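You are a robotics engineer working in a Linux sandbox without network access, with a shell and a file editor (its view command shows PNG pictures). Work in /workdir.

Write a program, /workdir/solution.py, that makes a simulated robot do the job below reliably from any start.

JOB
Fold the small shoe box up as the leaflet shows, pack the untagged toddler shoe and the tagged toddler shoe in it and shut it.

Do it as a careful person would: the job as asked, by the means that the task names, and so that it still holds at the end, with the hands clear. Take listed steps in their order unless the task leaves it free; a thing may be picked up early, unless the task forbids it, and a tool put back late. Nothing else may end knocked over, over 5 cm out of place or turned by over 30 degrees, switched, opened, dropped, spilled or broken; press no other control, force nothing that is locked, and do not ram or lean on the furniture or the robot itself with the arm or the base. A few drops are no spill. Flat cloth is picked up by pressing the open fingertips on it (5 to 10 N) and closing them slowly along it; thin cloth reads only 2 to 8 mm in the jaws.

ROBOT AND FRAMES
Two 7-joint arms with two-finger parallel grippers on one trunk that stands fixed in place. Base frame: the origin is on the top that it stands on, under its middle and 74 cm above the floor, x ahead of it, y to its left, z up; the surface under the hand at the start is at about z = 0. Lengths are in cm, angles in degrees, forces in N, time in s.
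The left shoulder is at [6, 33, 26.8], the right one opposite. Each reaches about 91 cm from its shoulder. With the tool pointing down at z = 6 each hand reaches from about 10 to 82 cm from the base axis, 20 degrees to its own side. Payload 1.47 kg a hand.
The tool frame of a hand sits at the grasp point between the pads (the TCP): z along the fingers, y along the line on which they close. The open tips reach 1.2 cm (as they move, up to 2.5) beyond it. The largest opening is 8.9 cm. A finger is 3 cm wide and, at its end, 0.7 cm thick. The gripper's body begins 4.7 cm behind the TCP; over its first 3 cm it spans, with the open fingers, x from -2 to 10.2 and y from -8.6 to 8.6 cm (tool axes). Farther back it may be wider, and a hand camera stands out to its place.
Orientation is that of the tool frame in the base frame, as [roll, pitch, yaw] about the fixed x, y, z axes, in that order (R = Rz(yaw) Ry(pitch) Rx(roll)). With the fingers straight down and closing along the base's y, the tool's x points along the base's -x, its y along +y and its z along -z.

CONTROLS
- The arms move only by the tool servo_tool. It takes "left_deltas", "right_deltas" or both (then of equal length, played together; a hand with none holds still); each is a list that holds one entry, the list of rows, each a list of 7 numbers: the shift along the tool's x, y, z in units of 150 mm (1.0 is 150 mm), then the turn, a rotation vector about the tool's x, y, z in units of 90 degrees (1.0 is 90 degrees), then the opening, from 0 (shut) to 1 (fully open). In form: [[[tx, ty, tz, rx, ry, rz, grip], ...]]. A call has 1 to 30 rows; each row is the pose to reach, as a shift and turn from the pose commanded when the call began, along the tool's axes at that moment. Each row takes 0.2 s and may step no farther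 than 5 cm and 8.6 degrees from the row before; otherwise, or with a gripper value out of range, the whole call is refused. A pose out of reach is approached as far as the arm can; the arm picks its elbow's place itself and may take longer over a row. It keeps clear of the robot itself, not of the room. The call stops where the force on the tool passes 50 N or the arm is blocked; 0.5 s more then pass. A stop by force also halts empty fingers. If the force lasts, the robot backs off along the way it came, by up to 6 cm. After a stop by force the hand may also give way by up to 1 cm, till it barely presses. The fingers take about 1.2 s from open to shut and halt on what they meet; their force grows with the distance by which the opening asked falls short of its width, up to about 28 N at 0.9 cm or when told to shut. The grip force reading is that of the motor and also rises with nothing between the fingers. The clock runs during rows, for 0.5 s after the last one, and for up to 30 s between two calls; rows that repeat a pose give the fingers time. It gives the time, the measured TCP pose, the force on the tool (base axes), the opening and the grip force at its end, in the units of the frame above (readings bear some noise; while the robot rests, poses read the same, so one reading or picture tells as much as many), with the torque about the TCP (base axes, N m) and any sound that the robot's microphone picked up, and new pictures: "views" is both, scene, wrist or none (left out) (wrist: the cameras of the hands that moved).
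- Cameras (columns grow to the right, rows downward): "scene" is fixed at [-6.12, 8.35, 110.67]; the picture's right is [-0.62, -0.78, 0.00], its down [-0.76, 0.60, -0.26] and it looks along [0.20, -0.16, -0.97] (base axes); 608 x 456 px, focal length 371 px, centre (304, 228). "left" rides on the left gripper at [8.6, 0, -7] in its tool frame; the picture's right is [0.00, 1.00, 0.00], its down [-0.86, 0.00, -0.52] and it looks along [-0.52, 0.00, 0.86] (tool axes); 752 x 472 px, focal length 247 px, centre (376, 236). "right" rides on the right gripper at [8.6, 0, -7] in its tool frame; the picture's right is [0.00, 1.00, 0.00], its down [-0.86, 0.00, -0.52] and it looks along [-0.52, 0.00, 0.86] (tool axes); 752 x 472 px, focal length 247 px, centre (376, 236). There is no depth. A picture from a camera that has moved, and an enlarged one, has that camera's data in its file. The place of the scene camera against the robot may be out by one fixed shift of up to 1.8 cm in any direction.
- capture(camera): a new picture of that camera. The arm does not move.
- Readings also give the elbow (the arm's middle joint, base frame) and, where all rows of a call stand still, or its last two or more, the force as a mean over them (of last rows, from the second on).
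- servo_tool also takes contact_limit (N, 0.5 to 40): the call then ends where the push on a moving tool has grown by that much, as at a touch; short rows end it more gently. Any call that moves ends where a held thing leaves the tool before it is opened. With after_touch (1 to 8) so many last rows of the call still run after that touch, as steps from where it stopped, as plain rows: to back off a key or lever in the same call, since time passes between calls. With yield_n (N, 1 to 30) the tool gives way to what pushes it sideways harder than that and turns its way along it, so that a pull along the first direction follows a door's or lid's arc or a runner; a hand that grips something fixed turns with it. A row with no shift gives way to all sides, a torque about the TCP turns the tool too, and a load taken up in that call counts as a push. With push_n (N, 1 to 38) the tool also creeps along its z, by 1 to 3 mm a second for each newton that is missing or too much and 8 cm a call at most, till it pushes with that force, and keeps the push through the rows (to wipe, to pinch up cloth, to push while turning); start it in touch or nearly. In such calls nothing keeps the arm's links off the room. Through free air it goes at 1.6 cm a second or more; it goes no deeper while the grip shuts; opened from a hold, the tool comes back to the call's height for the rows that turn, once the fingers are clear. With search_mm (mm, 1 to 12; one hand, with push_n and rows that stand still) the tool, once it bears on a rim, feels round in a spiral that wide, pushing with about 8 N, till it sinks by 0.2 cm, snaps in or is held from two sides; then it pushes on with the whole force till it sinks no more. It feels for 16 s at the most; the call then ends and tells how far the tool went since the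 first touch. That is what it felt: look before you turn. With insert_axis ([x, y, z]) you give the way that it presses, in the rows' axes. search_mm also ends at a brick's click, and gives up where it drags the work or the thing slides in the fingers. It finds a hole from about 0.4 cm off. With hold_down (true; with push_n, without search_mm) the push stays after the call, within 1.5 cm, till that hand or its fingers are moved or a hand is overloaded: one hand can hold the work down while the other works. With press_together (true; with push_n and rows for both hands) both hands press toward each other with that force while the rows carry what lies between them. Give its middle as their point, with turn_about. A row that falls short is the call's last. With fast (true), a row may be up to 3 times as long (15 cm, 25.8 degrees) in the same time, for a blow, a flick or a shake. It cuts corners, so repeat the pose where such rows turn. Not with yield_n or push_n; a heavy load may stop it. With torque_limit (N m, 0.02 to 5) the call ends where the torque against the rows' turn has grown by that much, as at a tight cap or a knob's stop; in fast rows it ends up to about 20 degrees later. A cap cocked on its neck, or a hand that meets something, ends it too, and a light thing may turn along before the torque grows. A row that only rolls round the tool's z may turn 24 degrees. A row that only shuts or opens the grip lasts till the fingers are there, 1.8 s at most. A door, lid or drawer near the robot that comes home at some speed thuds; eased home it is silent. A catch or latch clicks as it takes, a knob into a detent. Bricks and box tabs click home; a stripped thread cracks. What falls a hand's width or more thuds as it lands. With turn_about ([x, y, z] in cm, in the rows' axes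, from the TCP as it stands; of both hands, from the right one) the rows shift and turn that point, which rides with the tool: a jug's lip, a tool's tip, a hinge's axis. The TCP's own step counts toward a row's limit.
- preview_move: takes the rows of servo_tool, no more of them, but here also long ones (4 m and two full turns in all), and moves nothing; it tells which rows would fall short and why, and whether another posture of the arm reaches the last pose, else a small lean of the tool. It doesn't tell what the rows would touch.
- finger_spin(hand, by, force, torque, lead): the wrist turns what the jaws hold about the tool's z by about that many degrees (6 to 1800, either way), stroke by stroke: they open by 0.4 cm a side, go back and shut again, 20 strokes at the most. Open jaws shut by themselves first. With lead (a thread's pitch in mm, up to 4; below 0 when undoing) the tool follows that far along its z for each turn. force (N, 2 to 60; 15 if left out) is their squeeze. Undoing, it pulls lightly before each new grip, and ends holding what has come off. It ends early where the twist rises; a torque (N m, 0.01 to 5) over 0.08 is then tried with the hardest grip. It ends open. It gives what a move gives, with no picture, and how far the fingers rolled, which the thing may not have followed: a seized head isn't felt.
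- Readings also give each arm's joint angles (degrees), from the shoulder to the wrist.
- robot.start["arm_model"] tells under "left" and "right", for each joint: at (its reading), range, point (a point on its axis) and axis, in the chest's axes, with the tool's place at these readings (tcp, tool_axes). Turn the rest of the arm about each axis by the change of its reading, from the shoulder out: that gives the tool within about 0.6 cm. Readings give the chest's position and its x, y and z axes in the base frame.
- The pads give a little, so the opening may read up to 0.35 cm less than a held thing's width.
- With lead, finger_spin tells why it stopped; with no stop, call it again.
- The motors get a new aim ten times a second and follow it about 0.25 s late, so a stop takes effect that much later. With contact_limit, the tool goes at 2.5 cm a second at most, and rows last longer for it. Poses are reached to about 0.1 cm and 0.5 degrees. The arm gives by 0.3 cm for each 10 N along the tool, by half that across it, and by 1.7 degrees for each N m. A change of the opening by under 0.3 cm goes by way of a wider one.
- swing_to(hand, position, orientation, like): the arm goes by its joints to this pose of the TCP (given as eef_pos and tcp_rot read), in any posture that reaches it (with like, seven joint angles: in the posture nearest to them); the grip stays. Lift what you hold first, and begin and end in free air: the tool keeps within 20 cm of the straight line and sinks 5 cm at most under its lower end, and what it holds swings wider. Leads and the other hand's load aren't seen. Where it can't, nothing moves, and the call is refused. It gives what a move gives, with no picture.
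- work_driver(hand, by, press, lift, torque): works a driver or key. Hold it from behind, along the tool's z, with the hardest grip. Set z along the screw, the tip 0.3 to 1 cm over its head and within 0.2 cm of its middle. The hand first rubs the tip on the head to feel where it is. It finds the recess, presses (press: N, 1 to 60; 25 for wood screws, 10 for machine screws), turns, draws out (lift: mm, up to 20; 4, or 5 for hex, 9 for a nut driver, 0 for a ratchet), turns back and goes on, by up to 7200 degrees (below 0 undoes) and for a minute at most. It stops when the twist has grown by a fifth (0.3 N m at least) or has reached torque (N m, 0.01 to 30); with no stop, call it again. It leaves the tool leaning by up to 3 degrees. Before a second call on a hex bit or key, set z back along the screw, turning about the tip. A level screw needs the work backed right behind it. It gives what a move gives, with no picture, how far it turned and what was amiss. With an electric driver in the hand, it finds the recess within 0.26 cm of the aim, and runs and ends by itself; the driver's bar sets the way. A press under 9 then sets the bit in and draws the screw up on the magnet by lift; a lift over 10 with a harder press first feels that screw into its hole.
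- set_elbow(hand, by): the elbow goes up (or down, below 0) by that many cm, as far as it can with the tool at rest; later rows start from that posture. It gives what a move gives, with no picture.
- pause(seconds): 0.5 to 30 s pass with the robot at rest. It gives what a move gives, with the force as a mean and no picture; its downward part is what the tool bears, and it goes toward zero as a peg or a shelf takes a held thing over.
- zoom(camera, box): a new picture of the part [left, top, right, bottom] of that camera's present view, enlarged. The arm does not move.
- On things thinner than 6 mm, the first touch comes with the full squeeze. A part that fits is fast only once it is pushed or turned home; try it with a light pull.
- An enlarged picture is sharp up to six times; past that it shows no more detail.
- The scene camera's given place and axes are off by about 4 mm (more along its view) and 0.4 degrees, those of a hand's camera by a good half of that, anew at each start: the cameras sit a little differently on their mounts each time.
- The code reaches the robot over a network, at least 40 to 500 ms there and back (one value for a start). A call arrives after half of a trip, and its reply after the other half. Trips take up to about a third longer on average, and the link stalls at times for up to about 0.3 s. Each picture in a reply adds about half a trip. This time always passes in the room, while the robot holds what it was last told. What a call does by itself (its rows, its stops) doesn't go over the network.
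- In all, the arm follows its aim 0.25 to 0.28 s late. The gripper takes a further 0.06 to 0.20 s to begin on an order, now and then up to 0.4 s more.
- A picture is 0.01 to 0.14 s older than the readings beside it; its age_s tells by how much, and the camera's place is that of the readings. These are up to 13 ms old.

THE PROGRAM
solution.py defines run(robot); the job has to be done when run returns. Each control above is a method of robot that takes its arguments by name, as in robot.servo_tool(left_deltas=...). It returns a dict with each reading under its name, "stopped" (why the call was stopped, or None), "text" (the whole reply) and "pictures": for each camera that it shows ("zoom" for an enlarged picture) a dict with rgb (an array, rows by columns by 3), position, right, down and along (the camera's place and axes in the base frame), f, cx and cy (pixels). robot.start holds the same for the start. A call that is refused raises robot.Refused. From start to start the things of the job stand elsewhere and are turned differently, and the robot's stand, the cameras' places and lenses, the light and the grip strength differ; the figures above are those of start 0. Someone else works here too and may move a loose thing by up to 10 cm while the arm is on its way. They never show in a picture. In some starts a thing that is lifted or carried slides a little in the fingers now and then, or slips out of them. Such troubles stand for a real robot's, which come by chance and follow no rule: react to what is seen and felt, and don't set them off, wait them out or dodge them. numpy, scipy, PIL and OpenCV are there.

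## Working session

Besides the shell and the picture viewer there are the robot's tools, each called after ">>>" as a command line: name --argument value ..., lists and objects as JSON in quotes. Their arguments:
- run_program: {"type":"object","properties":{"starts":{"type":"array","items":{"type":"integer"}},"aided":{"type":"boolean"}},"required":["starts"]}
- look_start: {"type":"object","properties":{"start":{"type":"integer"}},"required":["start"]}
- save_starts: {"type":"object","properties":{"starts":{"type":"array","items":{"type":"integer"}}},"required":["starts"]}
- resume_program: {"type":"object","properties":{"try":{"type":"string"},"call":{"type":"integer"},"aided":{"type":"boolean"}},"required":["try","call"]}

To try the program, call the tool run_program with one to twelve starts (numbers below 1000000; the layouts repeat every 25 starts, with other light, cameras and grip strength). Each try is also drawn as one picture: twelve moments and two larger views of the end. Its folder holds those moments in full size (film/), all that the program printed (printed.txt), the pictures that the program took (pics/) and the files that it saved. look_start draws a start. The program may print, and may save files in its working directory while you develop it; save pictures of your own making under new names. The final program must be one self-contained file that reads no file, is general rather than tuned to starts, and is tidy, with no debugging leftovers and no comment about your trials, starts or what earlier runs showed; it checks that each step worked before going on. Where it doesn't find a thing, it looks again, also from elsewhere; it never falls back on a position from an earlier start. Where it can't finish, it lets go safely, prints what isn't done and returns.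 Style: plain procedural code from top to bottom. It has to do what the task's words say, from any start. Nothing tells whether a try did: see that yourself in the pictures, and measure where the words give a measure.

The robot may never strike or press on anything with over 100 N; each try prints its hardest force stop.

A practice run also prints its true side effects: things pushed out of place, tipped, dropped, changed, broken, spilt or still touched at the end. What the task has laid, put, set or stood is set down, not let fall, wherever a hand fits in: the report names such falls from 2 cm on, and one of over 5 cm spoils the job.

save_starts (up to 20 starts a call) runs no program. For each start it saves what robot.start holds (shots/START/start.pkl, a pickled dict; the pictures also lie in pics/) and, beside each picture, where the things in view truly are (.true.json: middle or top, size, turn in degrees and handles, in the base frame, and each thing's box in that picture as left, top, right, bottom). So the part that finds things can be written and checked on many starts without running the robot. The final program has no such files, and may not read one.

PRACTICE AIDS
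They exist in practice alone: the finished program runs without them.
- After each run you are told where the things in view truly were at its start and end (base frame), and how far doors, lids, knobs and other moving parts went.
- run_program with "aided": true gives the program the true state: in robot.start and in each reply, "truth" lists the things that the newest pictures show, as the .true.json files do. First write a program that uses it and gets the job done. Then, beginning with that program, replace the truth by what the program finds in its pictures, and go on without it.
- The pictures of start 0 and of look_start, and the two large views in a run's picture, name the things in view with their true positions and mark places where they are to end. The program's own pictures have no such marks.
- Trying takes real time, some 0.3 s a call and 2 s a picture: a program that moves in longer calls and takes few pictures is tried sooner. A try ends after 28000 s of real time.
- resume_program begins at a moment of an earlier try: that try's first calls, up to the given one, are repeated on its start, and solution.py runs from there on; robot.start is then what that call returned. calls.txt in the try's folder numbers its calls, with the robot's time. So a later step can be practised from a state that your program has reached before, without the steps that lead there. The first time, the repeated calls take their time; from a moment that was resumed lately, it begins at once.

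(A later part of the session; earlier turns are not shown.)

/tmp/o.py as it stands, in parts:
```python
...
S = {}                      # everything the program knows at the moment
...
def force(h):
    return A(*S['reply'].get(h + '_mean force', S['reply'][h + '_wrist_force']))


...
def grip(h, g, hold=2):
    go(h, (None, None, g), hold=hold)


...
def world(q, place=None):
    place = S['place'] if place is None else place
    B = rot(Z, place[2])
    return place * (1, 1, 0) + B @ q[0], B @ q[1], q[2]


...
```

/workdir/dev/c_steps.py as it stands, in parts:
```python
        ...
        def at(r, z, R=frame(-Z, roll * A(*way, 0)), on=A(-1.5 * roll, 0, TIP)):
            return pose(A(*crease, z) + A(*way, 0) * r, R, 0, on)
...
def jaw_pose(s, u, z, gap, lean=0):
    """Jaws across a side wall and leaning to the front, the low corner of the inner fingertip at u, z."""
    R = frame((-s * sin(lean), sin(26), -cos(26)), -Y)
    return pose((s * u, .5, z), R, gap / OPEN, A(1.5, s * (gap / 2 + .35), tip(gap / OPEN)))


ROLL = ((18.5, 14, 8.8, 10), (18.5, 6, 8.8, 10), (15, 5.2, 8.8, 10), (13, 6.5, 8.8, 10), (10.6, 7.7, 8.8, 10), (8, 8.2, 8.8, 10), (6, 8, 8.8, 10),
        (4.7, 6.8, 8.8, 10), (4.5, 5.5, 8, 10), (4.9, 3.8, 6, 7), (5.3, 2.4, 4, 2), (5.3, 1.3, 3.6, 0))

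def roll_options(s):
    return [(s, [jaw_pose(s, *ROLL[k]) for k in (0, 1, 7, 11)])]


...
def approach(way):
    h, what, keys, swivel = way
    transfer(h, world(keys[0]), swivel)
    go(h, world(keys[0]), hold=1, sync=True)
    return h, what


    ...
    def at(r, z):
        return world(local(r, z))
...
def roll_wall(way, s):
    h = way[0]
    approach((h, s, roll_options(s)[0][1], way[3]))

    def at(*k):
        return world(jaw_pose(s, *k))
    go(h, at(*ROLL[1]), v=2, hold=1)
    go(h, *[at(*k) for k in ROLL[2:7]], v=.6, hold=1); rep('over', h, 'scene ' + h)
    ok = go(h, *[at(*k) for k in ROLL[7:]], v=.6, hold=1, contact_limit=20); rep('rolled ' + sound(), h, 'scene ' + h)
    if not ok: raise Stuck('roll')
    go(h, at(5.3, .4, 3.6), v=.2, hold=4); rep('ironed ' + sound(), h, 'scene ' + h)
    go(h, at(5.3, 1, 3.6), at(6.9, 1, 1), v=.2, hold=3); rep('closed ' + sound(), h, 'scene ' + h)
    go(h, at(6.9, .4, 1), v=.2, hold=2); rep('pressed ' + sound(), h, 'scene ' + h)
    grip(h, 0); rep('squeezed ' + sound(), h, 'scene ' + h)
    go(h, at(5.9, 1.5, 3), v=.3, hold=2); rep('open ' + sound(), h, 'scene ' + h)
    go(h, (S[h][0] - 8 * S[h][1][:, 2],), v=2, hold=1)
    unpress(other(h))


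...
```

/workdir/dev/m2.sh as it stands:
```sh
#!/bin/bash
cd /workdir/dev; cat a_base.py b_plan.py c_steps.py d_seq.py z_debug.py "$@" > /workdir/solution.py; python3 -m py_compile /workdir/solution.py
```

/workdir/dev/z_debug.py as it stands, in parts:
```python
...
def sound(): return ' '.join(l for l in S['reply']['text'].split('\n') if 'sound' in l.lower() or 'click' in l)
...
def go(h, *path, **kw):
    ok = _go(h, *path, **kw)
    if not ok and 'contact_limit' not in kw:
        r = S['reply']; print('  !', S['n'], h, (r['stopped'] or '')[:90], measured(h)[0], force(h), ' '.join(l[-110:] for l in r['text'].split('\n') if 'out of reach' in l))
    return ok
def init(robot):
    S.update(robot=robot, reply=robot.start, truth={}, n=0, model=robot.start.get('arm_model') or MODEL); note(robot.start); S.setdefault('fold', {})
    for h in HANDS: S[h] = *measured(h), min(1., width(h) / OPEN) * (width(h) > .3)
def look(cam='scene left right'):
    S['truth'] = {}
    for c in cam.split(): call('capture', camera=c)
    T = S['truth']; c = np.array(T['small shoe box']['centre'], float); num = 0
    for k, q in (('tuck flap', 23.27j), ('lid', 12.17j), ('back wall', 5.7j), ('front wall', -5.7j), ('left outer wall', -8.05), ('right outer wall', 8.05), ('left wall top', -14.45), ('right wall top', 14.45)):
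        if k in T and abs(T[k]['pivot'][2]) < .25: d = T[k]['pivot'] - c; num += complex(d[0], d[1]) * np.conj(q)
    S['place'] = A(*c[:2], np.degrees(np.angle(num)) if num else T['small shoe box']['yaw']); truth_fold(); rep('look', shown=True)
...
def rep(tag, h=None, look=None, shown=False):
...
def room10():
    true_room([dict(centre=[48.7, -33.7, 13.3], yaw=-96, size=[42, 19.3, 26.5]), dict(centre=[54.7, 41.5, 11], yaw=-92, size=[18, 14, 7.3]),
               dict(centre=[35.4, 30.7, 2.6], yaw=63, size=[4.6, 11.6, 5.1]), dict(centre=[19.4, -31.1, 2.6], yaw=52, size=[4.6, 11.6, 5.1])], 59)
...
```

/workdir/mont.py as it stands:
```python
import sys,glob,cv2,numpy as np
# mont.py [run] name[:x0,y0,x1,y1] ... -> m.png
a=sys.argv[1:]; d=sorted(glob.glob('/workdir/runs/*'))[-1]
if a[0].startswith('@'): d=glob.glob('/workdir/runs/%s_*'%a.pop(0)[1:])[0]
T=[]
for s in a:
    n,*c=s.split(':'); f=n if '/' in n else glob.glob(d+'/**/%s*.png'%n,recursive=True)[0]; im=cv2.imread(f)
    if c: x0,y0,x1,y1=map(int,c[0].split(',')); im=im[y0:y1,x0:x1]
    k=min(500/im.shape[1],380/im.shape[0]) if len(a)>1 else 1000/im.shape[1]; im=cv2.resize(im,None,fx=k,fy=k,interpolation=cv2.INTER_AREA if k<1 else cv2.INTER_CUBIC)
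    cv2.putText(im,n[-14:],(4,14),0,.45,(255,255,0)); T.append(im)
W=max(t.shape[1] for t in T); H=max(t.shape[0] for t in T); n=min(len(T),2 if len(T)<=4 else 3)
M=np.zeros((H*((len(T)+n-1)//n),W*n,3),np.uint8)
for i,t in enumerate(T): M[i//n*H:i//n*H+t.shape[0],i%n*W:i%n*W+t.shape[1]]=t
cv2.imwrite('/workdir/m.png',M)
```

```bash
cd /workdir && python3 - <<'EOF'
import json
L=[json.loads(l) for l in open('/workdir/runs/043_start10/log.jsonl')]
for e in L:
    if e['n'] in (113,116): print(e['n'],len(e['kw']['left_deltas'][0]),e['r']['text'][:900],'\n')
EOF
ls runs/043_start10/pics | tail -8; python3 mont.py $(ls runs/043_start10/pics/*left.png | tail -2) $(ls runs/043_start10/pics/*scene.png | tail -1):150,100,450,330
```

```text
113 25 t: 915.5
left_eef_pos: [31.44, 20.77, 8.92]
left_tcp_rot: [167.9, 25.2, 25.3]
left_wrist_force: [-0.3, -0.3, 1.1]
left_wrist_torque: [-0.02, -0.01, 0.0]
left_width: 8.86
left_gripper_force: 0.1
left_joint angles: [-0.5, -11.5, 10.1, 155.0, 32.3, 55.3, 14.0]
left_elbow: [5.3, 32.33, 56.49]
right_eef_pos: [38.74, 3.1, 8.87]
right_tcp_rot: [-171.8, -0.2, 30.7]
right_wrist_force: [-1.5, -2.1, 10.2]
right_wrist_torque: [-0.12, 0.26, -0.01]
right_width: 0.0
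right_gripper_force: 22.3
right_joint angles: [43.5, 13.6, 1.9, 125.6, 11.8, 39.1, 5.5]
right_elbow: [14.82, -24.31, 53.93]
left joints allow a turn about the tool's z of: [190.0, -160.0]
chest position: [0.01, 0.01, 26.81]
chest axes: [[1.0, 0.0, 0.0001], [0.0, 1.0, 0.0], [-0.0001, 0.0, 1.0]] 

116 12 t: 918.1
left_eef_pos: [32.86, 18.89, 7.4]
left_tcp_rot: [166.7, 24.5, 24.2]
left_wrist_force: [1.2, -0.3, 3.1]
left_wrist_torque: [-0.05, -0.09, 0.06]
left_width: 6.07
left_gripper_force: 1.4
left_joint angles: [1.2, -6.0, 11.7, 152.9, 35.2, 50.7, 12.8]
left_elbow: [8.17, 31.94, 56.62]
right_eef_pos: [38.74, 3.1, 8.86]
right_tcp_rot: [-171.8, -0.2, 30.6]
right_wrist_force: [0.6, 0.2, 0.1]
right_wrist_torque: [-0.02, 0.02, -0.03]
right_width: 0.0
right_gripper_force: 19.4
right_joint angles: [43.4, 13.6, 2.0, 125.6, 11.8, 39.1, 5.6]
right_elbow: [14.82, -24.31, 53.93]
left joints allow a turn about the tool's z of: [190.0, -160.0]
chest position: [0.01, 0.01, 26.81]
chest axes: [[1.0, 0.0, 0.0], [0.0, 1.0, 0.0], [0.0, 0.0, 1.0]]
stopped in row 7 (left hand): the force on the tool changed by as much as was asked; the commanded pose now lies on the row's line, as far along as the tool got 

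552_scene.json
552_scene.png
553_left.json
553_left.png
555_scene.json
555_scene.png
556_left.json
556_left.png
```

View /workdir/m.png

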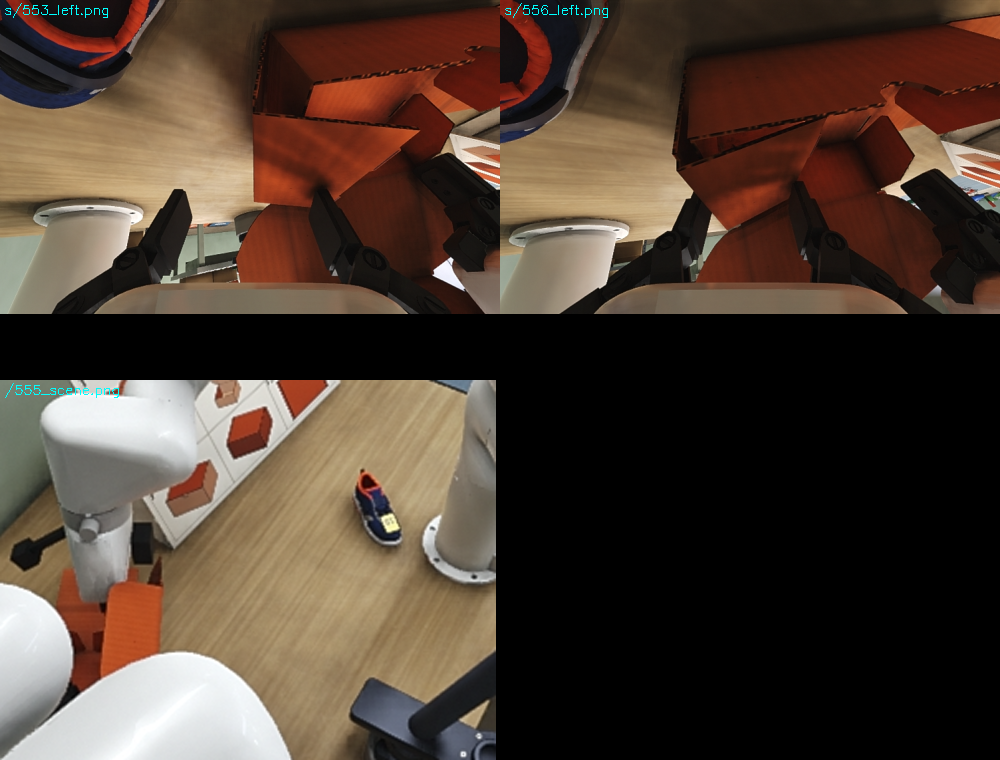

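```bash
cd /workdir/dev
python3 - <<'EOF'
s=open('c_steps.py').read()
i=s.index('ROLL = ('); j=s.index('def roll_options')
s=s[:i]+'''ROLL = ((18.5, 14, 8.8, 10), (18.5, 6, 8.8, 10), (15, 5.2, 8.8, 10), (13, 6.5, 8.8, 10), (10.6, 7.7, 8.8, 10), (8, 8.2, 8.8, 12), (6, 8, 8.8, 15),
        (4.3, 7.4, 8.8, 15), (4.1, 7.1, 6, 15), (3.9, 6.5, 4.3, 15), (4.1, 5, 4, 10), (4.7, 3, 3.4, 4), (5.1, 1.6, 3, 0))


'''+s[j:]
s=s.replace("for k in (0, 1, 7, 11)])]","for k in (0, 1, 7, 12)])]")
i=s.index("    go(h, *[at(*k) for k in ROLL[2:7]]"); j=s.index("    go(h, (S[h][0] - 8 * S[h][1][:, 2],)")
s=s[:i]+'''    go(h, *[at(*k) for k in ROLL[2:8]], v=.6, hold=1); rep('over', h, 'scene ' + h)
    go(h, *[at(*k) for k in ROLL[8:10]], v=.4, hold=2); rep('stood', h, 'scene ' + h)
    go(h, *[at(*k) for k in ROLL[10:]], v=.5, hold=1); rep('rolled ' + sound(), h, 'scene ' + h)
    for z in (1, .6, .3):
        go(h, at(5.1, z, 3), v=.2, hold=4); rep('ironed ' + sound(), h, 'scene ' + h)
    go(h, at(5.1, 1, 3), at(6.9, 1, 1), v=.2, hold=3); rep('closed ' + sound(), h, 'scene ' + h)
    go(h, at(6.9, .4, 1), v=.2, hold=2); rep('pressed ' + sound(), h, 'scene ' + h)
    grip(h, 0); rep('squeezed ' + sound(), h, 'scene ' + h)
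    go(h, at(5.9, 1.5, 3), v=.3, hold=2); rep('open ' + sound(), h, 'scene ' + h)
'''+s[j:]
open('c_steps.py','w').write(s)
EOF
cat > e25.py <<'EOF'
def run(robot):
    init(robot); room10(); F=S['fold']; look()
    roll_wall(('left',None,None,0),1); look()
EOF
./m2.sh e25.py; sed -n '488,494p' ../runs/043_start10/calls.txt
```

```text
488 896.6 s servo_tool
489 896.7 s capture
490 896.9 s capture
491 898.8 s servo_tool
492 900.0 s servo_tool
493 901.8 s servo_tool
494 904.0 s swing_to
```

>>> resume_program --try "043_start10" --call 492 --aided true

```text
start 10: the program ran to its end; ended at 943 s after 45 calls; force stops 0; side effects: baby box right roll is still touched; baby box right inner is still touched; picture: runs/044_start10/film.png
truly, at the start (base frame, cm): small shoe box middle [17.3, 7.3, 0.1], turned -100.0 degrees; untagged toddler shoe middle [35.4, 30.7, 2.6], turned 63.0 degrees; small shoe box inside top [17.7, 7.3, 0.2], turned -100.0 degrees; tagged toddler shoe middle [19.4, -31.1, 2.6], turned 52.0 degrees; small shoe box tuck flap middle [43.0, 2.8, 0.1], turned to -0.0 degrees (shut 90.0, open 0.0); small shoe box right lid wing middle [33.1, -5.3, 0.1], turned to 0.0 degrees (shut 90.0, open 0.0); small shoe box lid middle [34.7, 4.3, 0.1], turned to -0.0 degrees (shut 90.0, open 0.0); box leaflet middle [48.7, -33.7, 13.3], turned -96.0 degrees; small shoe box right back ear middle [24.1, -4.4, 0.1], turned to 0.0 degrees (shut 90.0, open 0.0); small shoe box left lid wing middle [36.5, 13.7, 0.1], turned to 0.0 degrees (shut 90.0, open 0.0); packed blue carton middle [54.7, 41.5, 11.0], turned -92.0 degrees; small shoe box back wall middle [26.1, 5.8, 0.1], turned to -0.0 degrees (shut 90.0, open 0.0); small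 shoe box left back ear middle [27.7, 16.0, 0.1], turned to 0.0 degrees (shut 90.0, open 0.0); packed blue carton middle [54.5, 42.0, 3.7], turned -87.0 degrees; small shoe box left inner wall middle [20.5, 25.2, 0.1], turned to 0.0 degrees (shut 90.0, open 0.0); small shoe box right outer wall middle [15.3, -3.8, 0.1], turned to -0.0 degrees (shut 90.0, open 0.0)
truly, at the end (base frame, cm): small shoe box middle [40.7, 13.5, 5.1], turned 123.0 degrees; untagged toddler shoe middle [35.4, 30.7, 2.6], turned 63.0 degrees; small shoe box inside top [40.5, 13.3, 5.3], turned 123.0 degrees; tagged toddler shoe middle [19.4, -31.1, 2.6], turned 52.0 degrees; small shoe box right outer wall middle [36.3, 21.2, 10.4], turned to 53.7 degrees (shut 90.0, open 0.0); small shoe box right inner wall middle [37.6, 20.2, 14.1], turned to 149.0 degrees (shut 90.0, open 0.0); small shoe box right wall top middle [35.9, 22.5, 13.5], turned to -49.3 degrees (shut 90.0, open 0.0); small shoe box right front ear middle [40.3, 21.6, 10.0], turned to 84.3 degrees (shut 90.0, open 0.0); small shoe box right back ear middle [32.8, 15.7, 12.0], turned to 89.3 degrees (shut 90.0, open 0.0); small shoe box lid middle [30.9, 3.8, 14.6], turned to -7.2 degrees (shut 90.0, open 0.0); small shoe box tuck flap middle [30.0, 1.1, 20.5], turned to 83.6 degrees (shut 90.0, open 0.0); small shoe box left lid wing middle [35.9, -4.1, 11.9], turned to -1.4 degrees (shut 90.0, open 0.0); small shoe box front wall middle [46.5, 16.6, 7.2], turned to 83.7 degrees (shut 90.0, open 0.0); small shoe box left back ear middle [41.4, 1.7, 6.8], turned to 52.9 degrees (shut 90.0, open 0.0); small shoe box back wall middle [34.9, 8.6, 8.4], turned to 42.6 degrees (shut 90.0, open 0.0); small shoe box right lid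 wing middle [25.8, 11.5, 17.4], turned to 0.1 degrees (shut 90.0, open 0.0)
truly, parts that move: small shoe box tuck flap turns from 90 (shut) to 0 (open) degrees: -0 at the start, -0 to 99.1 on the way, 83.6 at the end; small shoe box right lid wing turns from 90 (shut) to 0 (open) degrees: 0 at the start, 0 to 0.2 on the way, 0.1 at the end; small shoe box lid turns from 90 (shut) to 0 (open) degrees: -0 at the start, -28.4 to 0.7 on the way, -7.2 at the end; small shoe box right back ear turns from 90 (shut) to 0 (open) degrees: 0 at the start, 0 to 91.4 on the way, 89.3 at the end; small shoe box left lid wing turns from 90 (shut) to 0 (open) degrees: 0 at the start, -13.8 to 0.1 on the way, -1.4 at the end; small shoe box back wall turns from 90 (shut) to 0 (open) degrees: -0 at the start, -0.2 to 86.4 on the way, 42.6 at the end; small shoe box left back ear turns from 90 (shut) to 0 (open) degrees: 0 at the start, 0 to 104 on the way, 52.9 at the end; small shoe box left inner wall turns from 90 (shut) to 0 (open) degrees: 0 at the start, 0 to 0 on the way, -0 at the end
 3 look bw=86 fw=85 lbe=97 lfe=89 lid=-28 rbe=91 rfe=90 riw=43 row=39 tf=96 box[38.5, 12.0, 0.1] 122.0
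 10 over p[9.08 1.88 6.65] F[-0.5 0.7 -0.5] w8.84 riw=97 row=70 rwt=7
 13 stood p[6.58 1.9 6.69] F[ 4.1 5.1 11.2] w4.76 riw=67 row=86 rwt=-28
 16 rolled p[6.88 1.66 3.28] F[ 3.8 7.3 21.8] w6.12 bw=84 lid=-26 riw=169 row=80 rwt=-84 box[38.7, 12.0, 0.1] 123.0
 19 ironed p[6.92 1.63 2.12] F[1.8 1.4 5. ] w6.40 row=77 rwt=-68
 22 ironed p[6.95 1.62 1.99] F[ 3.1 3.3 12.1] w6.40 riw=163 rwt=-61
 25 ironed p[6.92 1.59 1.97] F[ 5.6 5.4 20.9] w6.40 riw=165 rwt=-63
 28 closed p[7.65 1.63 2.02] F[-3.4 2.4 -0.7] w6.40 rbe=86 riw=140 row=71 rwt=-34 box[38.7, 12.2, 0.1] 124.0
 31 pressed p[7.61 1.58 1.95] F[ 0.3 7. 14.3] w6.44 
 34 squeezed p[7.63 1.57 1.94] F[-0.2 7.3 15.1] w6.44 
 37 open p[7.74 1.59 2.49] F[ 0.3 1.1 -3.1] w6.44 bw=82 lbe=94 low=2 lid=-24 riw=139
 45 look bw=43 lbe=53 lid=-7 rbe=89 rfe=84 riw=149 row=54 rwt=-49 tf=84 box[40.8, 13.5, 5.1] 123.0
```

```bash
cd /workdir/dev && python3 - <<'EOF'
s=open('c_steps.py').read()
i=s.index('ROLL = ('); j=s.index('def roll_options')
s=s[:i]+'''ROLL = ((18.5, 14, 8.8, 10), (18.5, 6, 8.8, 10), (15, 5.2, 8.8, 10), (13, 6.5, 8.8, 10), (10.6, 7.7, 8.8, 13), (8.5, 8, 8.8, 18), (7.2, 7.6, 8.8, 22),
        (6.6, 7.3, 3.8, 22), (4.5, 6.7, 3.8, 22), (4.5, 5, 3.6, 12), (4.8, 3, 3.2, 4), (5.1, 1.6, 3, 0))


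'''+s[j:]
s=s.replace("for k in (0, 1, 7, 12)])]","for k in (0, 1, 6, 11)])]")
s=s.replace("ROLL[2:8]","ROLL[2:7]").replace("ROLL[8:10]","ROLL[7:9]").replace("ROLL[10:]","ROLL[9:]")
open('c_steps.py','w').write(s)
EOF
./m2.sh e25.py
```

```text
(no output)
```

>>> resume_program --try "043_start10" --call 492 --aided true

```text
start 10: the program ran to its end; ended at 943 s after 45 calls; force stops 0; side effects: baby box right inner is still touched; picture: runs/045_start10/film.png
truly, at the start (base frame, cm): small shoe box middle [17.3, 7.3, 0.1], turned -100.0 degrees; untagged toddler shoe middle [35.4, 30.7, 2.6], turned 63.0 degrees; small shoe box inside top [17.7, 7.3, 0.2], turned -100.0 degrees; tagged toddler shoe middle [19.4, -31.1, 2.6], turned 52.0 degrees; small shoe box tuck flap middle [43.0, 2.8, 0.1], turned to -0.0 degrees (shut 90.0, open 0.0); small shoe box right lid wing middle [33.1, -5.3, 0.1], turned to 0.0 degrees (shut 90.0, open 0.0); small shoe box lid middle [34.7, 4.3, 0.1], turned to -0.0 degrees (shut 90.0, open 0.0); box leaflet middle [48.7, -33.7, 13.3], turned -96.0 degrees; small shoe box right back ear middle [24.1, -4.4, 0.1], turned to 0.0 degrees (shut 90.0, open 0.0); small shoe box left lid wing middle [36.5, 13.7, 0.1], turned to 0.0 degrees (shut 90.0, open 0.0); packed blue carton middle [54.7, 41.5, 11.0], turned -92.0 degrees; small shoe box back wall middle [26.1, 5.8, 0.1], turned to -0.0 degrees (shut 90.0, open 0.0); small shoe box left back ear middle [27.7, 16.0, 0.1], turned to 0.0 degrees (shut 90.0, open 0.0); packed blue carton middle [54.5, 42.0, 3.7], turned -87.0 degrees; small shoe box left inner wall middle [20.5, 25.2, 0.1], turned to 0.0 degrees (shut 90.0, open 0.0); small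 shoe box right outer wall middle [15.3, -3.8, 0.1], turned to -0.0 degrees (shut 90.0, open 0.0)
truly, at the end (base frame, cm): small shoe box middle [39.1, 12.8, 1.3], turned 124.0 degrees; untagged toddler shoe middle [35.4, 30.7, 2.6], turned 63.0 degrees; small shoe box inside top [38.8, 12.5, 1.3], turned 124.0 degrees; tagged toddler shoe middle [19.4, -31.1, 2.6], turned 52.0 degrees; small shoe box right inner wall middle [32.7, 19.7, 7.7], turned to 73.9 degrees (shut 90.0, open 0.0); small shoe box right front ear middle [36.9, 20.9, 5.2], turned to 87.0 degrees (shut 90.0, open 0.0); small shoe box right wall top middle [31.4, 22.2, 6.4], turned to 33.6 degrees (shut 90.0, open 0.0); small shoe box right outer wall middle [33.0, 20.8, 3.7], turned to 50.3 degrees (shut 90.0, open 0.0); small shoe box front wall middle [43.4, 15.7, 5.6], turned to 84.5 degrees (shut 90.0, open 0.0); small shoe box right back ear middle [28.8, 15.2, 3.7], turned to 89.3 degrees (shut 90.0, open 0.0); small shoe box left back ear middle [37.6, 2.4, 3.7], turned to 93.3 degrees (shut 90.0, open 0.0); small shoe box left front ear middle [45.8, 7.8, 5.2], turned to 89.2 degrees (shut 90.0, open 0.0); small shoe box back wall middle [32.2, 8.0, 1.6], turned to 39.1 degrees (shut 90.0, open 0.0); small shoe box left lid wing middle [30.7, -4.7, 4.4], turned to -1.3 degrees (shut 90.0, open 0.0); small shoe box left outer wall middle [45.5, 3.4, 1.3], turned to 0.2 degrees (shut 90.0, open 0.0); small shoe box lid middle [25.4, 3.3, 4.4], turned to -12.3 degrees (shut 90.0, open 0.0)
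truly, parts that move: small shoe box tuck flap turns from 90 (shut) to 0 (open) degrees: -0 at the start, -0 to 95.8 on the way, 95.2 at the end; small shoe box right lid wing turns from 90 (shut) to 0 (open) degrees: 0 at the start, 0 to 0.1 on the way, 0.1 at the end; small shoe box lid turns from 90 (shut) to 0 (open) degrees: -0 at the start, -28.4 to -0 on the way, -12.3 at the end; small shoe box right back ear turns from 90 (shut) to 0 (open) degrees: 0 at the start, 0 to 91.2 on the way, 89.3 at the end; small shoe box left lid wing turns from 90 (shut) to 0 (open) degrees: 0 at the start, -1.3 to 0 on the way, -1.3 at the end; small shoe box back wall turns from 90 (shut) to 0 (open) degrees: -0 at the start, -0 to 86.4 on the way, 39.1 at the end; small shoe box left back ear turns from 90 (shut) to 0 (open) degrees: 0 at the start, 0 to 97.2 on the way, 93.3 at the end; small shoe box left inner wall turns from 90 (shut) to 0 (open) degrees: 0 at the start, 0 to 0 on the way, -0 at the end
 3 look bw=86 fw=85 lbe=97 lfe=89 lid=-28 rbe=91 rfe=90 riw=43 tf=96 box[38.5, 12.0, 0.1] 122.0
 10 over p[11.94 1.89 6.39] F[ 1. -0.4 0. ] w8.83 riw=83 row=74 rwt=6
 13 stood p[6.89 1.9 6.53] F[0.5 0.2 0.4] w3.80 riw=93 row=87
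 16 rolled p[6.95 1.88 2.26] F[-0.5 0.2 0.9] w3.04 riw=141 row=90 rwt=14
 19 ironed p[6.98 1.91 1.81] F[-0.8 0.  1.6] w3.04 rwt=17
 22 ironed p[6.98 1.82 1.67] F[ 2.5 3.2 11.6] w3.04 riw=139
 25 ironed p[6.91 1.74 1.58] F[ 2.8 4.7 17.4] w3.04 riw=135 rwt=22
 28 closed p[7.81 1.97 1.69] F[-2.9 1.7 0.8] w0.98 riw=127 rwt=49 box[38.4, 12.1, 0.1] 123.0
 31 pressed p[7.82 1.87 1.44] F[ 2.2 4. 12.7] w0.91 rbe=90 riw=108 rwt=70
 34 squeezed p[7.95 1.86 1.41] F[ 3.4 2.2 10.5] w0.68 rwt=71
 37 open p[7.77 1.98 2.27] F[-0.2 0.2 -0.1] w3.04 riw=111 rwt=53
 45 look bw=39 lbe=93 lid=-12 rfe=87 riw=74 row=50 rwt=34 box[39.1, 12.8, 1.3] 124.0
```

```bash
cd /workdir/dev && cat > e26.py <<'EOF'
def run(robot):
    init(robot); room10(); F=S['fold']; look(); h='left'; s=1
    approach((h, s, roll_options(s)[0][1], 0))
    def at(*k): return world(jaw_pose(s, *k))
    go(h, at(*ROLL[1]), v=2, hold=1)
    go(h, *[at(*k) for k in ROLL[2:7]], v=.6, hold=1)
    go(h, *[at(*k) for k in ROLL[7:9]], v=.4, hold=2)
    go(h, *[at(*k) for k in ROLL[9:]], v=.5, hold=1); rep('rolled ' + sound(), h, 'scene ' + h)
    go(h, at(6.9, 1.3, 1), v=.2, hold=3); rep('closed ' + sound(), h, 'scene ' + h)
    for z in (.8,.4,.1,-.2,-.5,-.8):
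        go(h, at(6.9, z, 1), v=.15, hold=3); rep('pressed ' + sound(), h, 'scene ' + h)
        if force(h)[2]>33: break
    go(h, at(7.2, z, .7), v=.15, hold=3); rep('.7 ' + sound(), h, 'scene ' + h)
    grip(h, 0); rep('squeezed ' + sound(), h, 'scene ' + h)
    go(h, at(5.9, 1.5, 3), v=.3, hold=2); rep('open ' + sound(), h, 'scene ' + h)
EOF
./m2.sh e26.py
```

```text
(no output)
```

>>> resume_program --try "043_start10" --call 492 --aided true

```text
start 10: the program ran to its end; ended at 944 s after 44 calls; force stops 0; side effects: baby box left back ear is still touched; baby box right inner is still touched; baby box flap is still touched; picture: runs/046_start10/film.png
truly, at the start (base frame, cm): small shoe box middle [17.3, 7.3, 0.1], turned -100.0 degrees; untagged toddler shoe middle [35.4, 30.7, 2.6], turned 63.0 degrees; small shoe box inside top [17.7, 7.3, 0.2], turned -100.0 degrees; tagged toddler shoe middle [19.4, -31.1, 2.6], turned 52.0 degrees; small shoe box tuck flap middle [43.0, 2.8, 0.1], turned to -0.0 degrees (shut 90.0, open 0.0); small shoe box right lid wing middle [33.1, -5.3, 0.1], turned to 0.0 degrees (shut 90.0, open 0.0); small shoe box lid middle [34.7, 4.3, 0.1], turned to -0.0 degrees (shut 90.0, open 0.0); box leaflet middle [48.7, -33.7, 13.3], turned -96.0 degrees; small shoe box right back ear middle [24.1, -4.4, 0.1], turned to 0.0 degrees (shut 90.0, open 0.0); small shoe box left lid wing middle [36.5, 13.7, 0.1], turned to 0.0 degrees (shut 90.0, open 0.0); packed blue carton middle [54.7, 41.5, 11.0], turned -92.0 degrees; small shoe box back wall middle [26.1, 5.8, 0.1], turned to -0.0 degrees (shut 90.0, open 0.0); small shoe box left back ear middle [27.7, 16.0, 0.1], turned to 0.0 degrees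 (shut 90.0, open 0.0); packed blue carton middle [54.5, 42.0, 3.7], turned -87.0 degrees; small shoe box left inner wall middle [20.5, 25.2, 0.1], turned to 0.0 degrees (shut 90.0, open 0.0); small shoe box right outer wall middle [15.3, -3.8, 0.1], turned to -0.0 degrees (shut 90.0, open 0.0)
truly, at the end (base frame, cm): small shoe box middle [38.4, 12.0, 0.1], turned 123.0 degrees; untagged toddler shoe middle [35.4, 30.7, 2.6], turned 63.0 degrees; small shoe box inside top [38.1, 11.8, 0.2], turned 123.0 degrees; tagged toddler shoe middle [19.4, -31.1, 2.6], turned 52.0 degrees; small shoe box right inner wall middle [34.7, 17.8, 3.7], turned to 105.4 degrees (shut 90.0, open 0.0); small shoe box right outer wall middle [34.0, 18.8, 3.3], turned to 89.3 degrees (shut 90.0, open 0.0); small shoe box right wall top middle [34.1, 18.7, 6.6], turned to 59.3 degrees (shut 90.0, open 0.0); small shoe box right back ear middle [31.1, 16.7, 3.4], turned to 89.4 degrees (shut 90.0, open 0.0); small shoe box right front ear middle [37.0, 20.5, 3.4], turned to 89.4 degrees (shut 90.0, open 0.0); small shoe box left back ear middle [39.5, 3.7, 3.4], turned to 96.0 degrees (shut 90.0, open 0.0); small shoe box left lid wing middle [35.9, -1.2, 11.4], turned to -1.3 degrees (shut 90.0, open 0.0); small shoe box lid middle [30.7, 7.0, 11.3], turned to -22.3 degrees (shut 90.0, open 0.0); small shoe box back wall middle [33.3, 8.7, 3.3], turned to 83.0 degrees (shut 90.0, open 0.0); small shoe box left front ear middle [45.6, 7.3, 3.4], turned to 89.2 degrees (shut 90.0, open 0.0); small shoe box front wall middle [43.4, 15.3, 3.2], turned to 84.7 degrees (shut 90.0, open 0.0); small shoe box left outer wall middle [44.6, 2.5, 0.1], turned to 0.1 degrees (shut 90.0, open 0.0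)
truly, parts that move: small shoe box tuck flap turns from 90 (shut) to 0 (open) degrees: -0 at the start, -0 to 95.8 on the way, 95.3 at the end; small shoe box right lid wing turns from 90 (shut) to 0 (open) degrees: 0 at the start, 0 to 0.1 on the way, 0.1 at the end; small shoe box lid turns from 90 (shut) to 0 (open) degrees: -0 at the start, -28.4 to -0 on the way, -22.3 at the end; small shoe box right back ear turns from 90 (shut) to 0 (open) degrees: 0 at the start, 0 to 91.2 on the way, 89.4 at the end; small shoe box left lid wing turns from 90 (shut) to 0 (open) degrees: 0 at the start, -1.3 to 0 on the way, -1.3 at the end; small shoe box back wall turns from 90 (shut) to 0 (open) degrees: -0 at the start, -0 to 86.4 on the way, 83 at the end; small shoe box left back ear turns from 90 (shut) to 0 (open) degrees: 0 at the start, 0 to 97.2 on the way, 96 at the end; small shoe box left inner wall turns from 90 (shut) to 0 (open) degrees: 0 at the start, 0 to 0 on the way, -0 at the end
 3 look bw=86 fw=85 lbe=97 lfe=89 lid=-28 rbe=91 rfe=90 riw=43 tf=96 box[38.5, 12.0, 0.1] 122.0
 12 rolled p[7.  1.81 2.15] F[-1.1 1.7 -0.2] w3.02 riw=140 row=90 rwt=15
 15 closed p[7.81 1.85 1.92] F[-2.  0.3 -0.2] w0.89 riw=127 rwt=50 box[38.4, 12.0, 0.1] 123.0
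  ! 18 left stopped in row 5 (left hand): the held thing left the tool; the commanded pose is now the  [33.8  18.28  3.89] [-1.4  0.1  0.5] 
 18 pressed p[7.82 1.79 1.65] F[0.8 1.1 0.5] w0.94 lbe=94 lid=-26 box[38.3, 12.0, 0.1] 122.0
 21 pressed p[7.78 1.7 1.51] F[ 3.2 4.2 12. ] w0.94 bw=84 lid=-24 rbe=90 riw=118 rwt=59
 24 pressed p[7.73 1.66 1.35] F[ 3.1 3.7 15.5] w0.97 riw=102 rwt=75 box[38.4, 12.0, 0.1] 123.0
 27 pressed p[7.71 1.58 1.25] F[ 6.2 5.4 24.3] w0.97 
 30 pressed p[7.65 1.52 1.18] F[ 8.1 7.3 32.5] w0.99 
 33 pressed p[7.63 1.48 1.13] F[10.1 7.7 38.3] w1.04 lbe=96
 36 .7 p[7.64 1.46 1.12] F[ 8.8 9. 39. ] w1.01 
 39 squeezed p[7.74 1.44 1.11] F[ 8.8 8.2 36.3] w0.99 
 42 open p[7.73 1.86 2.14] F[-0.4 -0.6 0.2] w3.01 riw=105 rwt=59
```

```bash
cd /workdir && python3 - <<'EOF'
import json,cv2,numpy as np
L=[json.loads(l) for l in open('/workdir/runs/046_start10/log.jsonl')]
for e in L:
    if e['n'] in (40,41):
        for o in e['r']['truth']:
            if 'right' in o['name'] and 'wing' not in o['name'] or o['name'] in('small shoe box','small shoe box inside'): print(e['n'],{k:v for k,v in o.items() if k!='box'})
im=cv2.imread('ortho0.png'); print(im.shape)
a=im[927-200:927+200,721+180:721+300]; b=im[927-200:927+200,721+580:721+700]
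cv2.imwrite('m.png',cv2.resize(np.hstack([a,b]),None,fx=2.4,fy=2.4,interpolation=cv2.INTER_CUBIC))
EOF
```

```text
40 {'name': 'small shoe box', 'centre': [38.5, 12.0, 0.1], 'size': [16.1, 11.4, 0.2], 'yaw': 123.0, 'tilt': 0, 'foot_top_z': [0.0, 0.2]}
40 {'name': 'small shoe box inside', 'top': [38.1, 11.8, 0.2], 'size': [12.2, 8.8], 'yaw': 123.0}
40 {'name': 'small shoe box right inner wall', 'centre': [34.4, 18.3, 3.5], 'handles': [[34.5, 18.2, 1.1]], 'moves': 'turns', 'axis': [0.84, 0.54, 0.0], 'pivot': [34.3, 18.4, 6.6], 'now': 102.7, 'shut_open': [90.0, 0.0]}
40 {'name': 'small shoe box right outer wall', 'centre': [34.1, 18.8, 3.3], 'moves': 'turns', 'axis': [0.84, 0.54, 0.0], 'pivot': [34.1, 18.8, 0.1], 'now': 89.6, 'shut_open': [90.0, 0.0]}
40 {'name': 'small shoe box right wall top', 'centre': [34.2, 18.6, 6.6], 'moves': 'turns', 'axis': [0.84, 0.54, 0.0], 'pivot': [34.1, 18.8, 6.5], 'now': 74.5, 'shut_open': [90.0, 0.0]}
40 {'name': 'small shoe box right back ear', 'centre': [31.2, 16.7, 3.4], 'handles': [[32.9, 17.8, 3.3]], 'moves': 'turns', 'axis': [0.1, 0.06, -0.99], 'pivot': [29.1, 15.3, 3.3], 'now': 89.5, 'shut_open': [90.0, 0.0]}
40 {'name': 'small shoe box right front ear', 'centre': [37.1, 20.5, 3.4], 'handles': [[35.4, 19.4, 3.1]], 'moves': 'turns', 'axis': [0.08, 0.05, 1.0], 'pivot': [39.3, 21.8, 3.3], 'now': 89.5, 'shut_open': [90.0, 0.0]}
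41 {'name': 'small shoe box', 'centre': [38.5, 12.0, 0.1], 'size': [16.1, 11.4, 0.2], 'yaw': 123.0, 'tilt': 0, 'foot_top_z': [0.0, 0.2]}
41 {'name': 'small shoe box inside', 'top': [38.1, 11.8, 0.2], 'size': [12.2, 8.8], 'yaw': 123.0}
41 {'name': 'small shoe box right inner wall', 'centre': [34.4, 18.3, 3.5], 'handles': [[34.5, 18.2, 1.1]], 'moves': 'turns', 'axis': [0.84, 0.54, 0.0], 'pivot': [34.3, 18.4, 6.6], 'now': 102.7, 'shut_open': [90.0, 0.0]}
41 {'name': 'small shoe box right outer wall', 'centre': [34.1, 18.8, 3.3], 'moves': 'turns', 'axis': [0.84, 0.54, 0.0], 'pivot': [34.1, 18.8, 0.1], 'now': 89.6, 'shut_open': [90.0, 0.0]}
41 {'name': 'small shoe box right wall top', 'centre': [34.2, 18.6, 6.6], 'moves': 'turns', 'axis': [0.84, 0.54, 0.0], 'pivot': [34.1, 18.8, 6.5], 'now': 74.4, 'shut_open': [90.0, 0.0]}
41 {'name': 'small shoe box right back ear', 'centre': [31.2, 16.7, 3.4], 'handles': [[32.9, 17.8, 3.3]], 'moves': 'turns', 'axis': [0.1, 0.06, -0.99], 'pivot': [29.1, 15.3, 3.3], 'now': 89.5, 'shut_open': [90.0, 0.0]}
41 {'name': 'small shoe box right front ear', 'centre': [37.1, 20.5, 3.4], 'handles': [[35.4, 19.4, 3.1]], 'moves': 'turns', 'axis': [0.08, 0.05, 1.0], 'pivot': [39.3, 21.8, 3.3], 'now': 89.5, 'shut_open': [90.0, 0.0]}
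(1380, 1440, 3)
```

View /workdir/m.png

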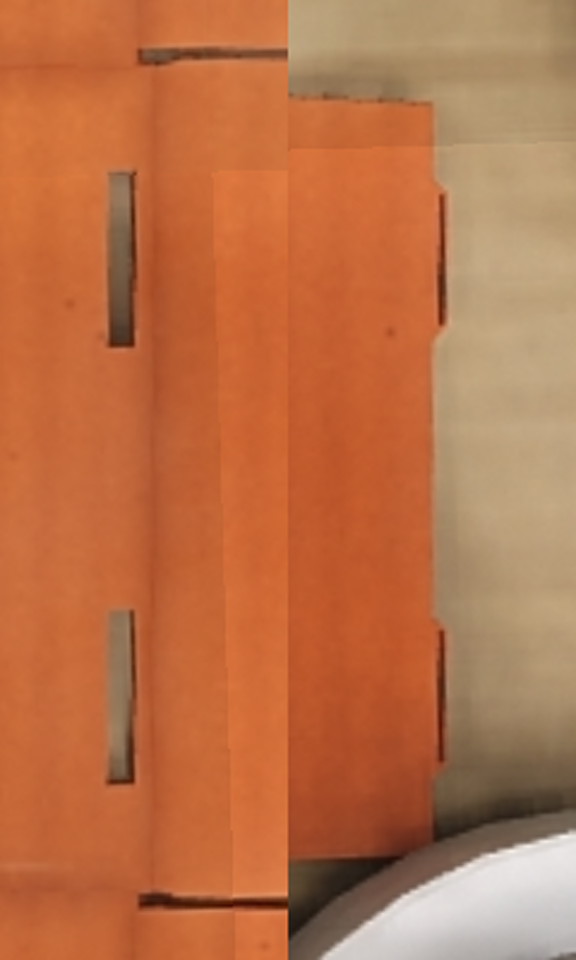

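```bash
cd /workdir/dev && python3 - <<'EOF'
s=open('e26.py').read()
i=s.index("    go(h, at(6.9, 1.3, 1)")
s=s[:i]+'''    go(h, at(7.25, 1.3, .5), v=.2, hold=4); rep('closed ' + sound(), h, 'scene ' + h); print(S['reply'][h+'_gripper_force'])
    for z in (.8,.5,.2,-.1,-.4,-.7):
        go(h, at(7.25, z, .5), v=.15, hold=3); rep('pressed ' + sound(), h, 'scene ' + h)
        if force(h)[2]>33: break
    grip(h, 0); rep('squeezed ' + sound(), h, 'scene ' + h)
    go(h, at(5.9, 1.5, 3), v=.3, hold=2); rep('open ' + sound(), h, 'scene ' + h)
'''
open('e26.py','w').write(s)
EOF
./m2.sh e26.py
```

```text
(no output)
```

>>> resume_program --try "043_start10" --call 492 --aided true

```text
start 10: the program ran to its end; ended at 946 s after 41 calls; force stops 0; side effects: baby box left back ear is still touched; baby box flap is still touched; picture: runs/047_start10/film.png
truly, at the start (base frame, cm): small shoe box middle [17.3, 7.3, 0.1], turned -100.0 degrees; untagged toddler shoe middle [35.4, 30.7, 2.6], turned 63.0 degrees; small shoe box inside top [17.7, 7.3, 0.2], turned -100.0 degrees; tagged toddler shoe middle [19.4, -31.1, 2.6], turned 52.0 degrees; small shoe box tuck flap middle [43.0, 2.8, 0.1], turned to -0.0 degrees (shut 90.0, open 0.0); small shoe box right lid wing middle [33.1, -5.3, 0.1], turned to 0.0 degrees (shut 90.0, open 0.0); small shoe box lid middle [34.7, 4.3, 0.1], turned to -0.0 degrees (shut 90.0, open 0.0); box leaflet middle [48.7, -33.7, 13.3], turned -96.0 degrees; small shoe box right back ear middle [24.1, -4.4, 0.1], turned to 0.0 degrees (shut 90.0, open 0.0); small shoe box left lid wing middle [36.5, 13.7, 0.1], turned to 0.0 degrees (shut 90.0, open 0.0); packed blue carton middle [54.7, 41.5, 11.0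], turned -92.0 degrees; small shoe box back wall middle [26.1, 5.8, 0.1], turned to -0.0 degrees (shut 90.0, open 0.0); small shoe box left back ear middle [27.7, 16.0, 0.1], turned to 0.0 degrees (shut 90.0, open 0.0); packed blue carton middle [54.5, 42.0, 3.7], turned -87.0 degrees; small shoe box left inner wall middle [20.5, 25.2, 0.1], turned to 0.0 degrees (shut 90.0, open 0.0); small shoe box right outer wall middle [15.3, -3.8, 0.1], turned to -0.0 degrees (shut 90.0, open 0.0)
truly, at the end (base frame, cm): small shoe box middle [38.5, 12.0, 0.1], turned 123.0 degrees; untagged toddler shoe middle [35.4, 30.7, 2.6], turned 63.0 degrees; small shoe box inside top [38.1, 11.8, 0.2], turned 123.0 degrees; tagged toddler shoe middle [19.4, -31.1, 2.6], turned 52.0 degrees; small shoe box right inner wall middle [34.4, 18.4, 3.4], turned to 89.3 degrees (shut 90.0, open 0.0); small shoe box right outer wall middle [34.1, 18.8, 3.3], turned to 89.5 degrees (shut 90.0, open 0.0); small shoe box right wall top middle [34.2, 18.6, 6.5], turned to 90.1 degrees (shut 90.0, open 0.0); small shoe box right back ear middle [31.4, 16.8, 3.3], turned to 89.5 degrees (shut 90.0, open 0.0); small shoe box right front ear middle [37.1, 20.5, 3.4], turned to 89.5 degrees (shut 90.0, open 0.0); small shoe box left back ear middle [39.7, 3.8, 3.3], turned to 95.9 degrees (shut 90.0, open 0.0); small shoe box left lid wing middle [35.9, -1.1, 11.3], turned to -1.3 degrees (shut 90.0, open 0.0); small shoe box lid middle [30.8, 7.1, 11.3], turned to -27.0 degrees (shut 90.0, open 0.0); small shoe box back wall middle [33.5, 8.8, 3.3], turned to 85.7 degrees (shut 90.0, open 0.0); small shoe box left front ear middle [45.6, 7.2, 3.3], turned to 89.2 degrees (shut 90.0, open 0.0);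 small shoe box front wall middle [43.5, 15.2, 3.3], turned to 85.1 degrees (shut 90.0, open 0.0); small shoe box left outer wall middle [44.6, 2.5, 0.1], turned to 0.1 degrees (shut 90.0, open 0.0)
truly, parts that move: small shoe box tuck flap turns from 90 (shut) to 0 (open) degrees: -0 at the start, -0 to 95.8 on the way, 95.3 at the end; small shoe box right lid wing turns from 90 (shut) to 0 (open) degrees: 0 at the start, 0 to 0.1 on the way, 0.1 at the end; small shoe box lid turns from 90 (shut) to 0 (open) degrees: -0 at the start, -28.4 to -0 on the way, -27 at the end; small shoe box right back ear turns from 90 (shut) to 0 (open) degrees: 0 at the start, 0 to 91.2 on the way, 89.5 at the end; small shoe box left lid wing turns from 90 (shut) to 0 (open) degrees: 0 at the start, -1.3 to 0 on the way, -1.3 at the end; small shoe box back wall turns from 90 (shut) to 0 (open) degrees: -0 at the start, -0 to 86.4 on the way, 85.7 at the end; small shoe box left back ear turns from 90 (shut) to 0 (open) degrees: 0 at the start, 0 to 97.2 on the way, 95.9 at the end; small shoe box left inner wall turns from 90 (shut) to 0 (open) degrees: 0 at the start, 0 to 0 on the way, -0 at the end
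 3 look bw=86 fw=85 lbe=97 lfe=89 lid=-28 rbe=91 rfe=90 riw=43 tf=96 box[38.5, 12.0, 0.1] 122.0
 12 rolled p[6.93 1.88 2.2 ] F[-0.8 0.2 0.4] w3.00 riw=140 row=90 rwt=15
 15 closed p[7.88 1.86 2.06] F[-0.5 0.3 0.5] w0.67 riw=125 rwt=54
5.5
 18 pressed p[7.86 1.83 1.78] F[2.2 0.3 7.9] w0.67 
 21 pressed p[7.87 1.83 1.62] F[ 3.1 1. 11.8] w0.67 
 24 pressed p[7.88 1.75 1.44] F[ 2.8 3.1 16. ] w0.68 rbe=90 riw=110 rwt=70
 27 pressed heard: click, click p[7.86 1.71 1.27] F[ 5.5 4.1 19.7] w0.68 riw=92 rwt=88
 30 pressed p[7.83 1.66 1.18] F[ 7.2 5.3 26.6] w0.68 
 33 pressed p[7.81 1.59 1.12] F[ 7.8 6.9 32.1] w0.65 riw=91 rwt=90
 36 squeezed p[7.78 1.54 1.12] F[ 7.7 5.9 32.3] w0.65 
 39 open p[7.77 1.9 2.22] F[-0.1 -0.6 -0.3] w3.02 box[38.5, 12.0, 0.1] 123.0
```

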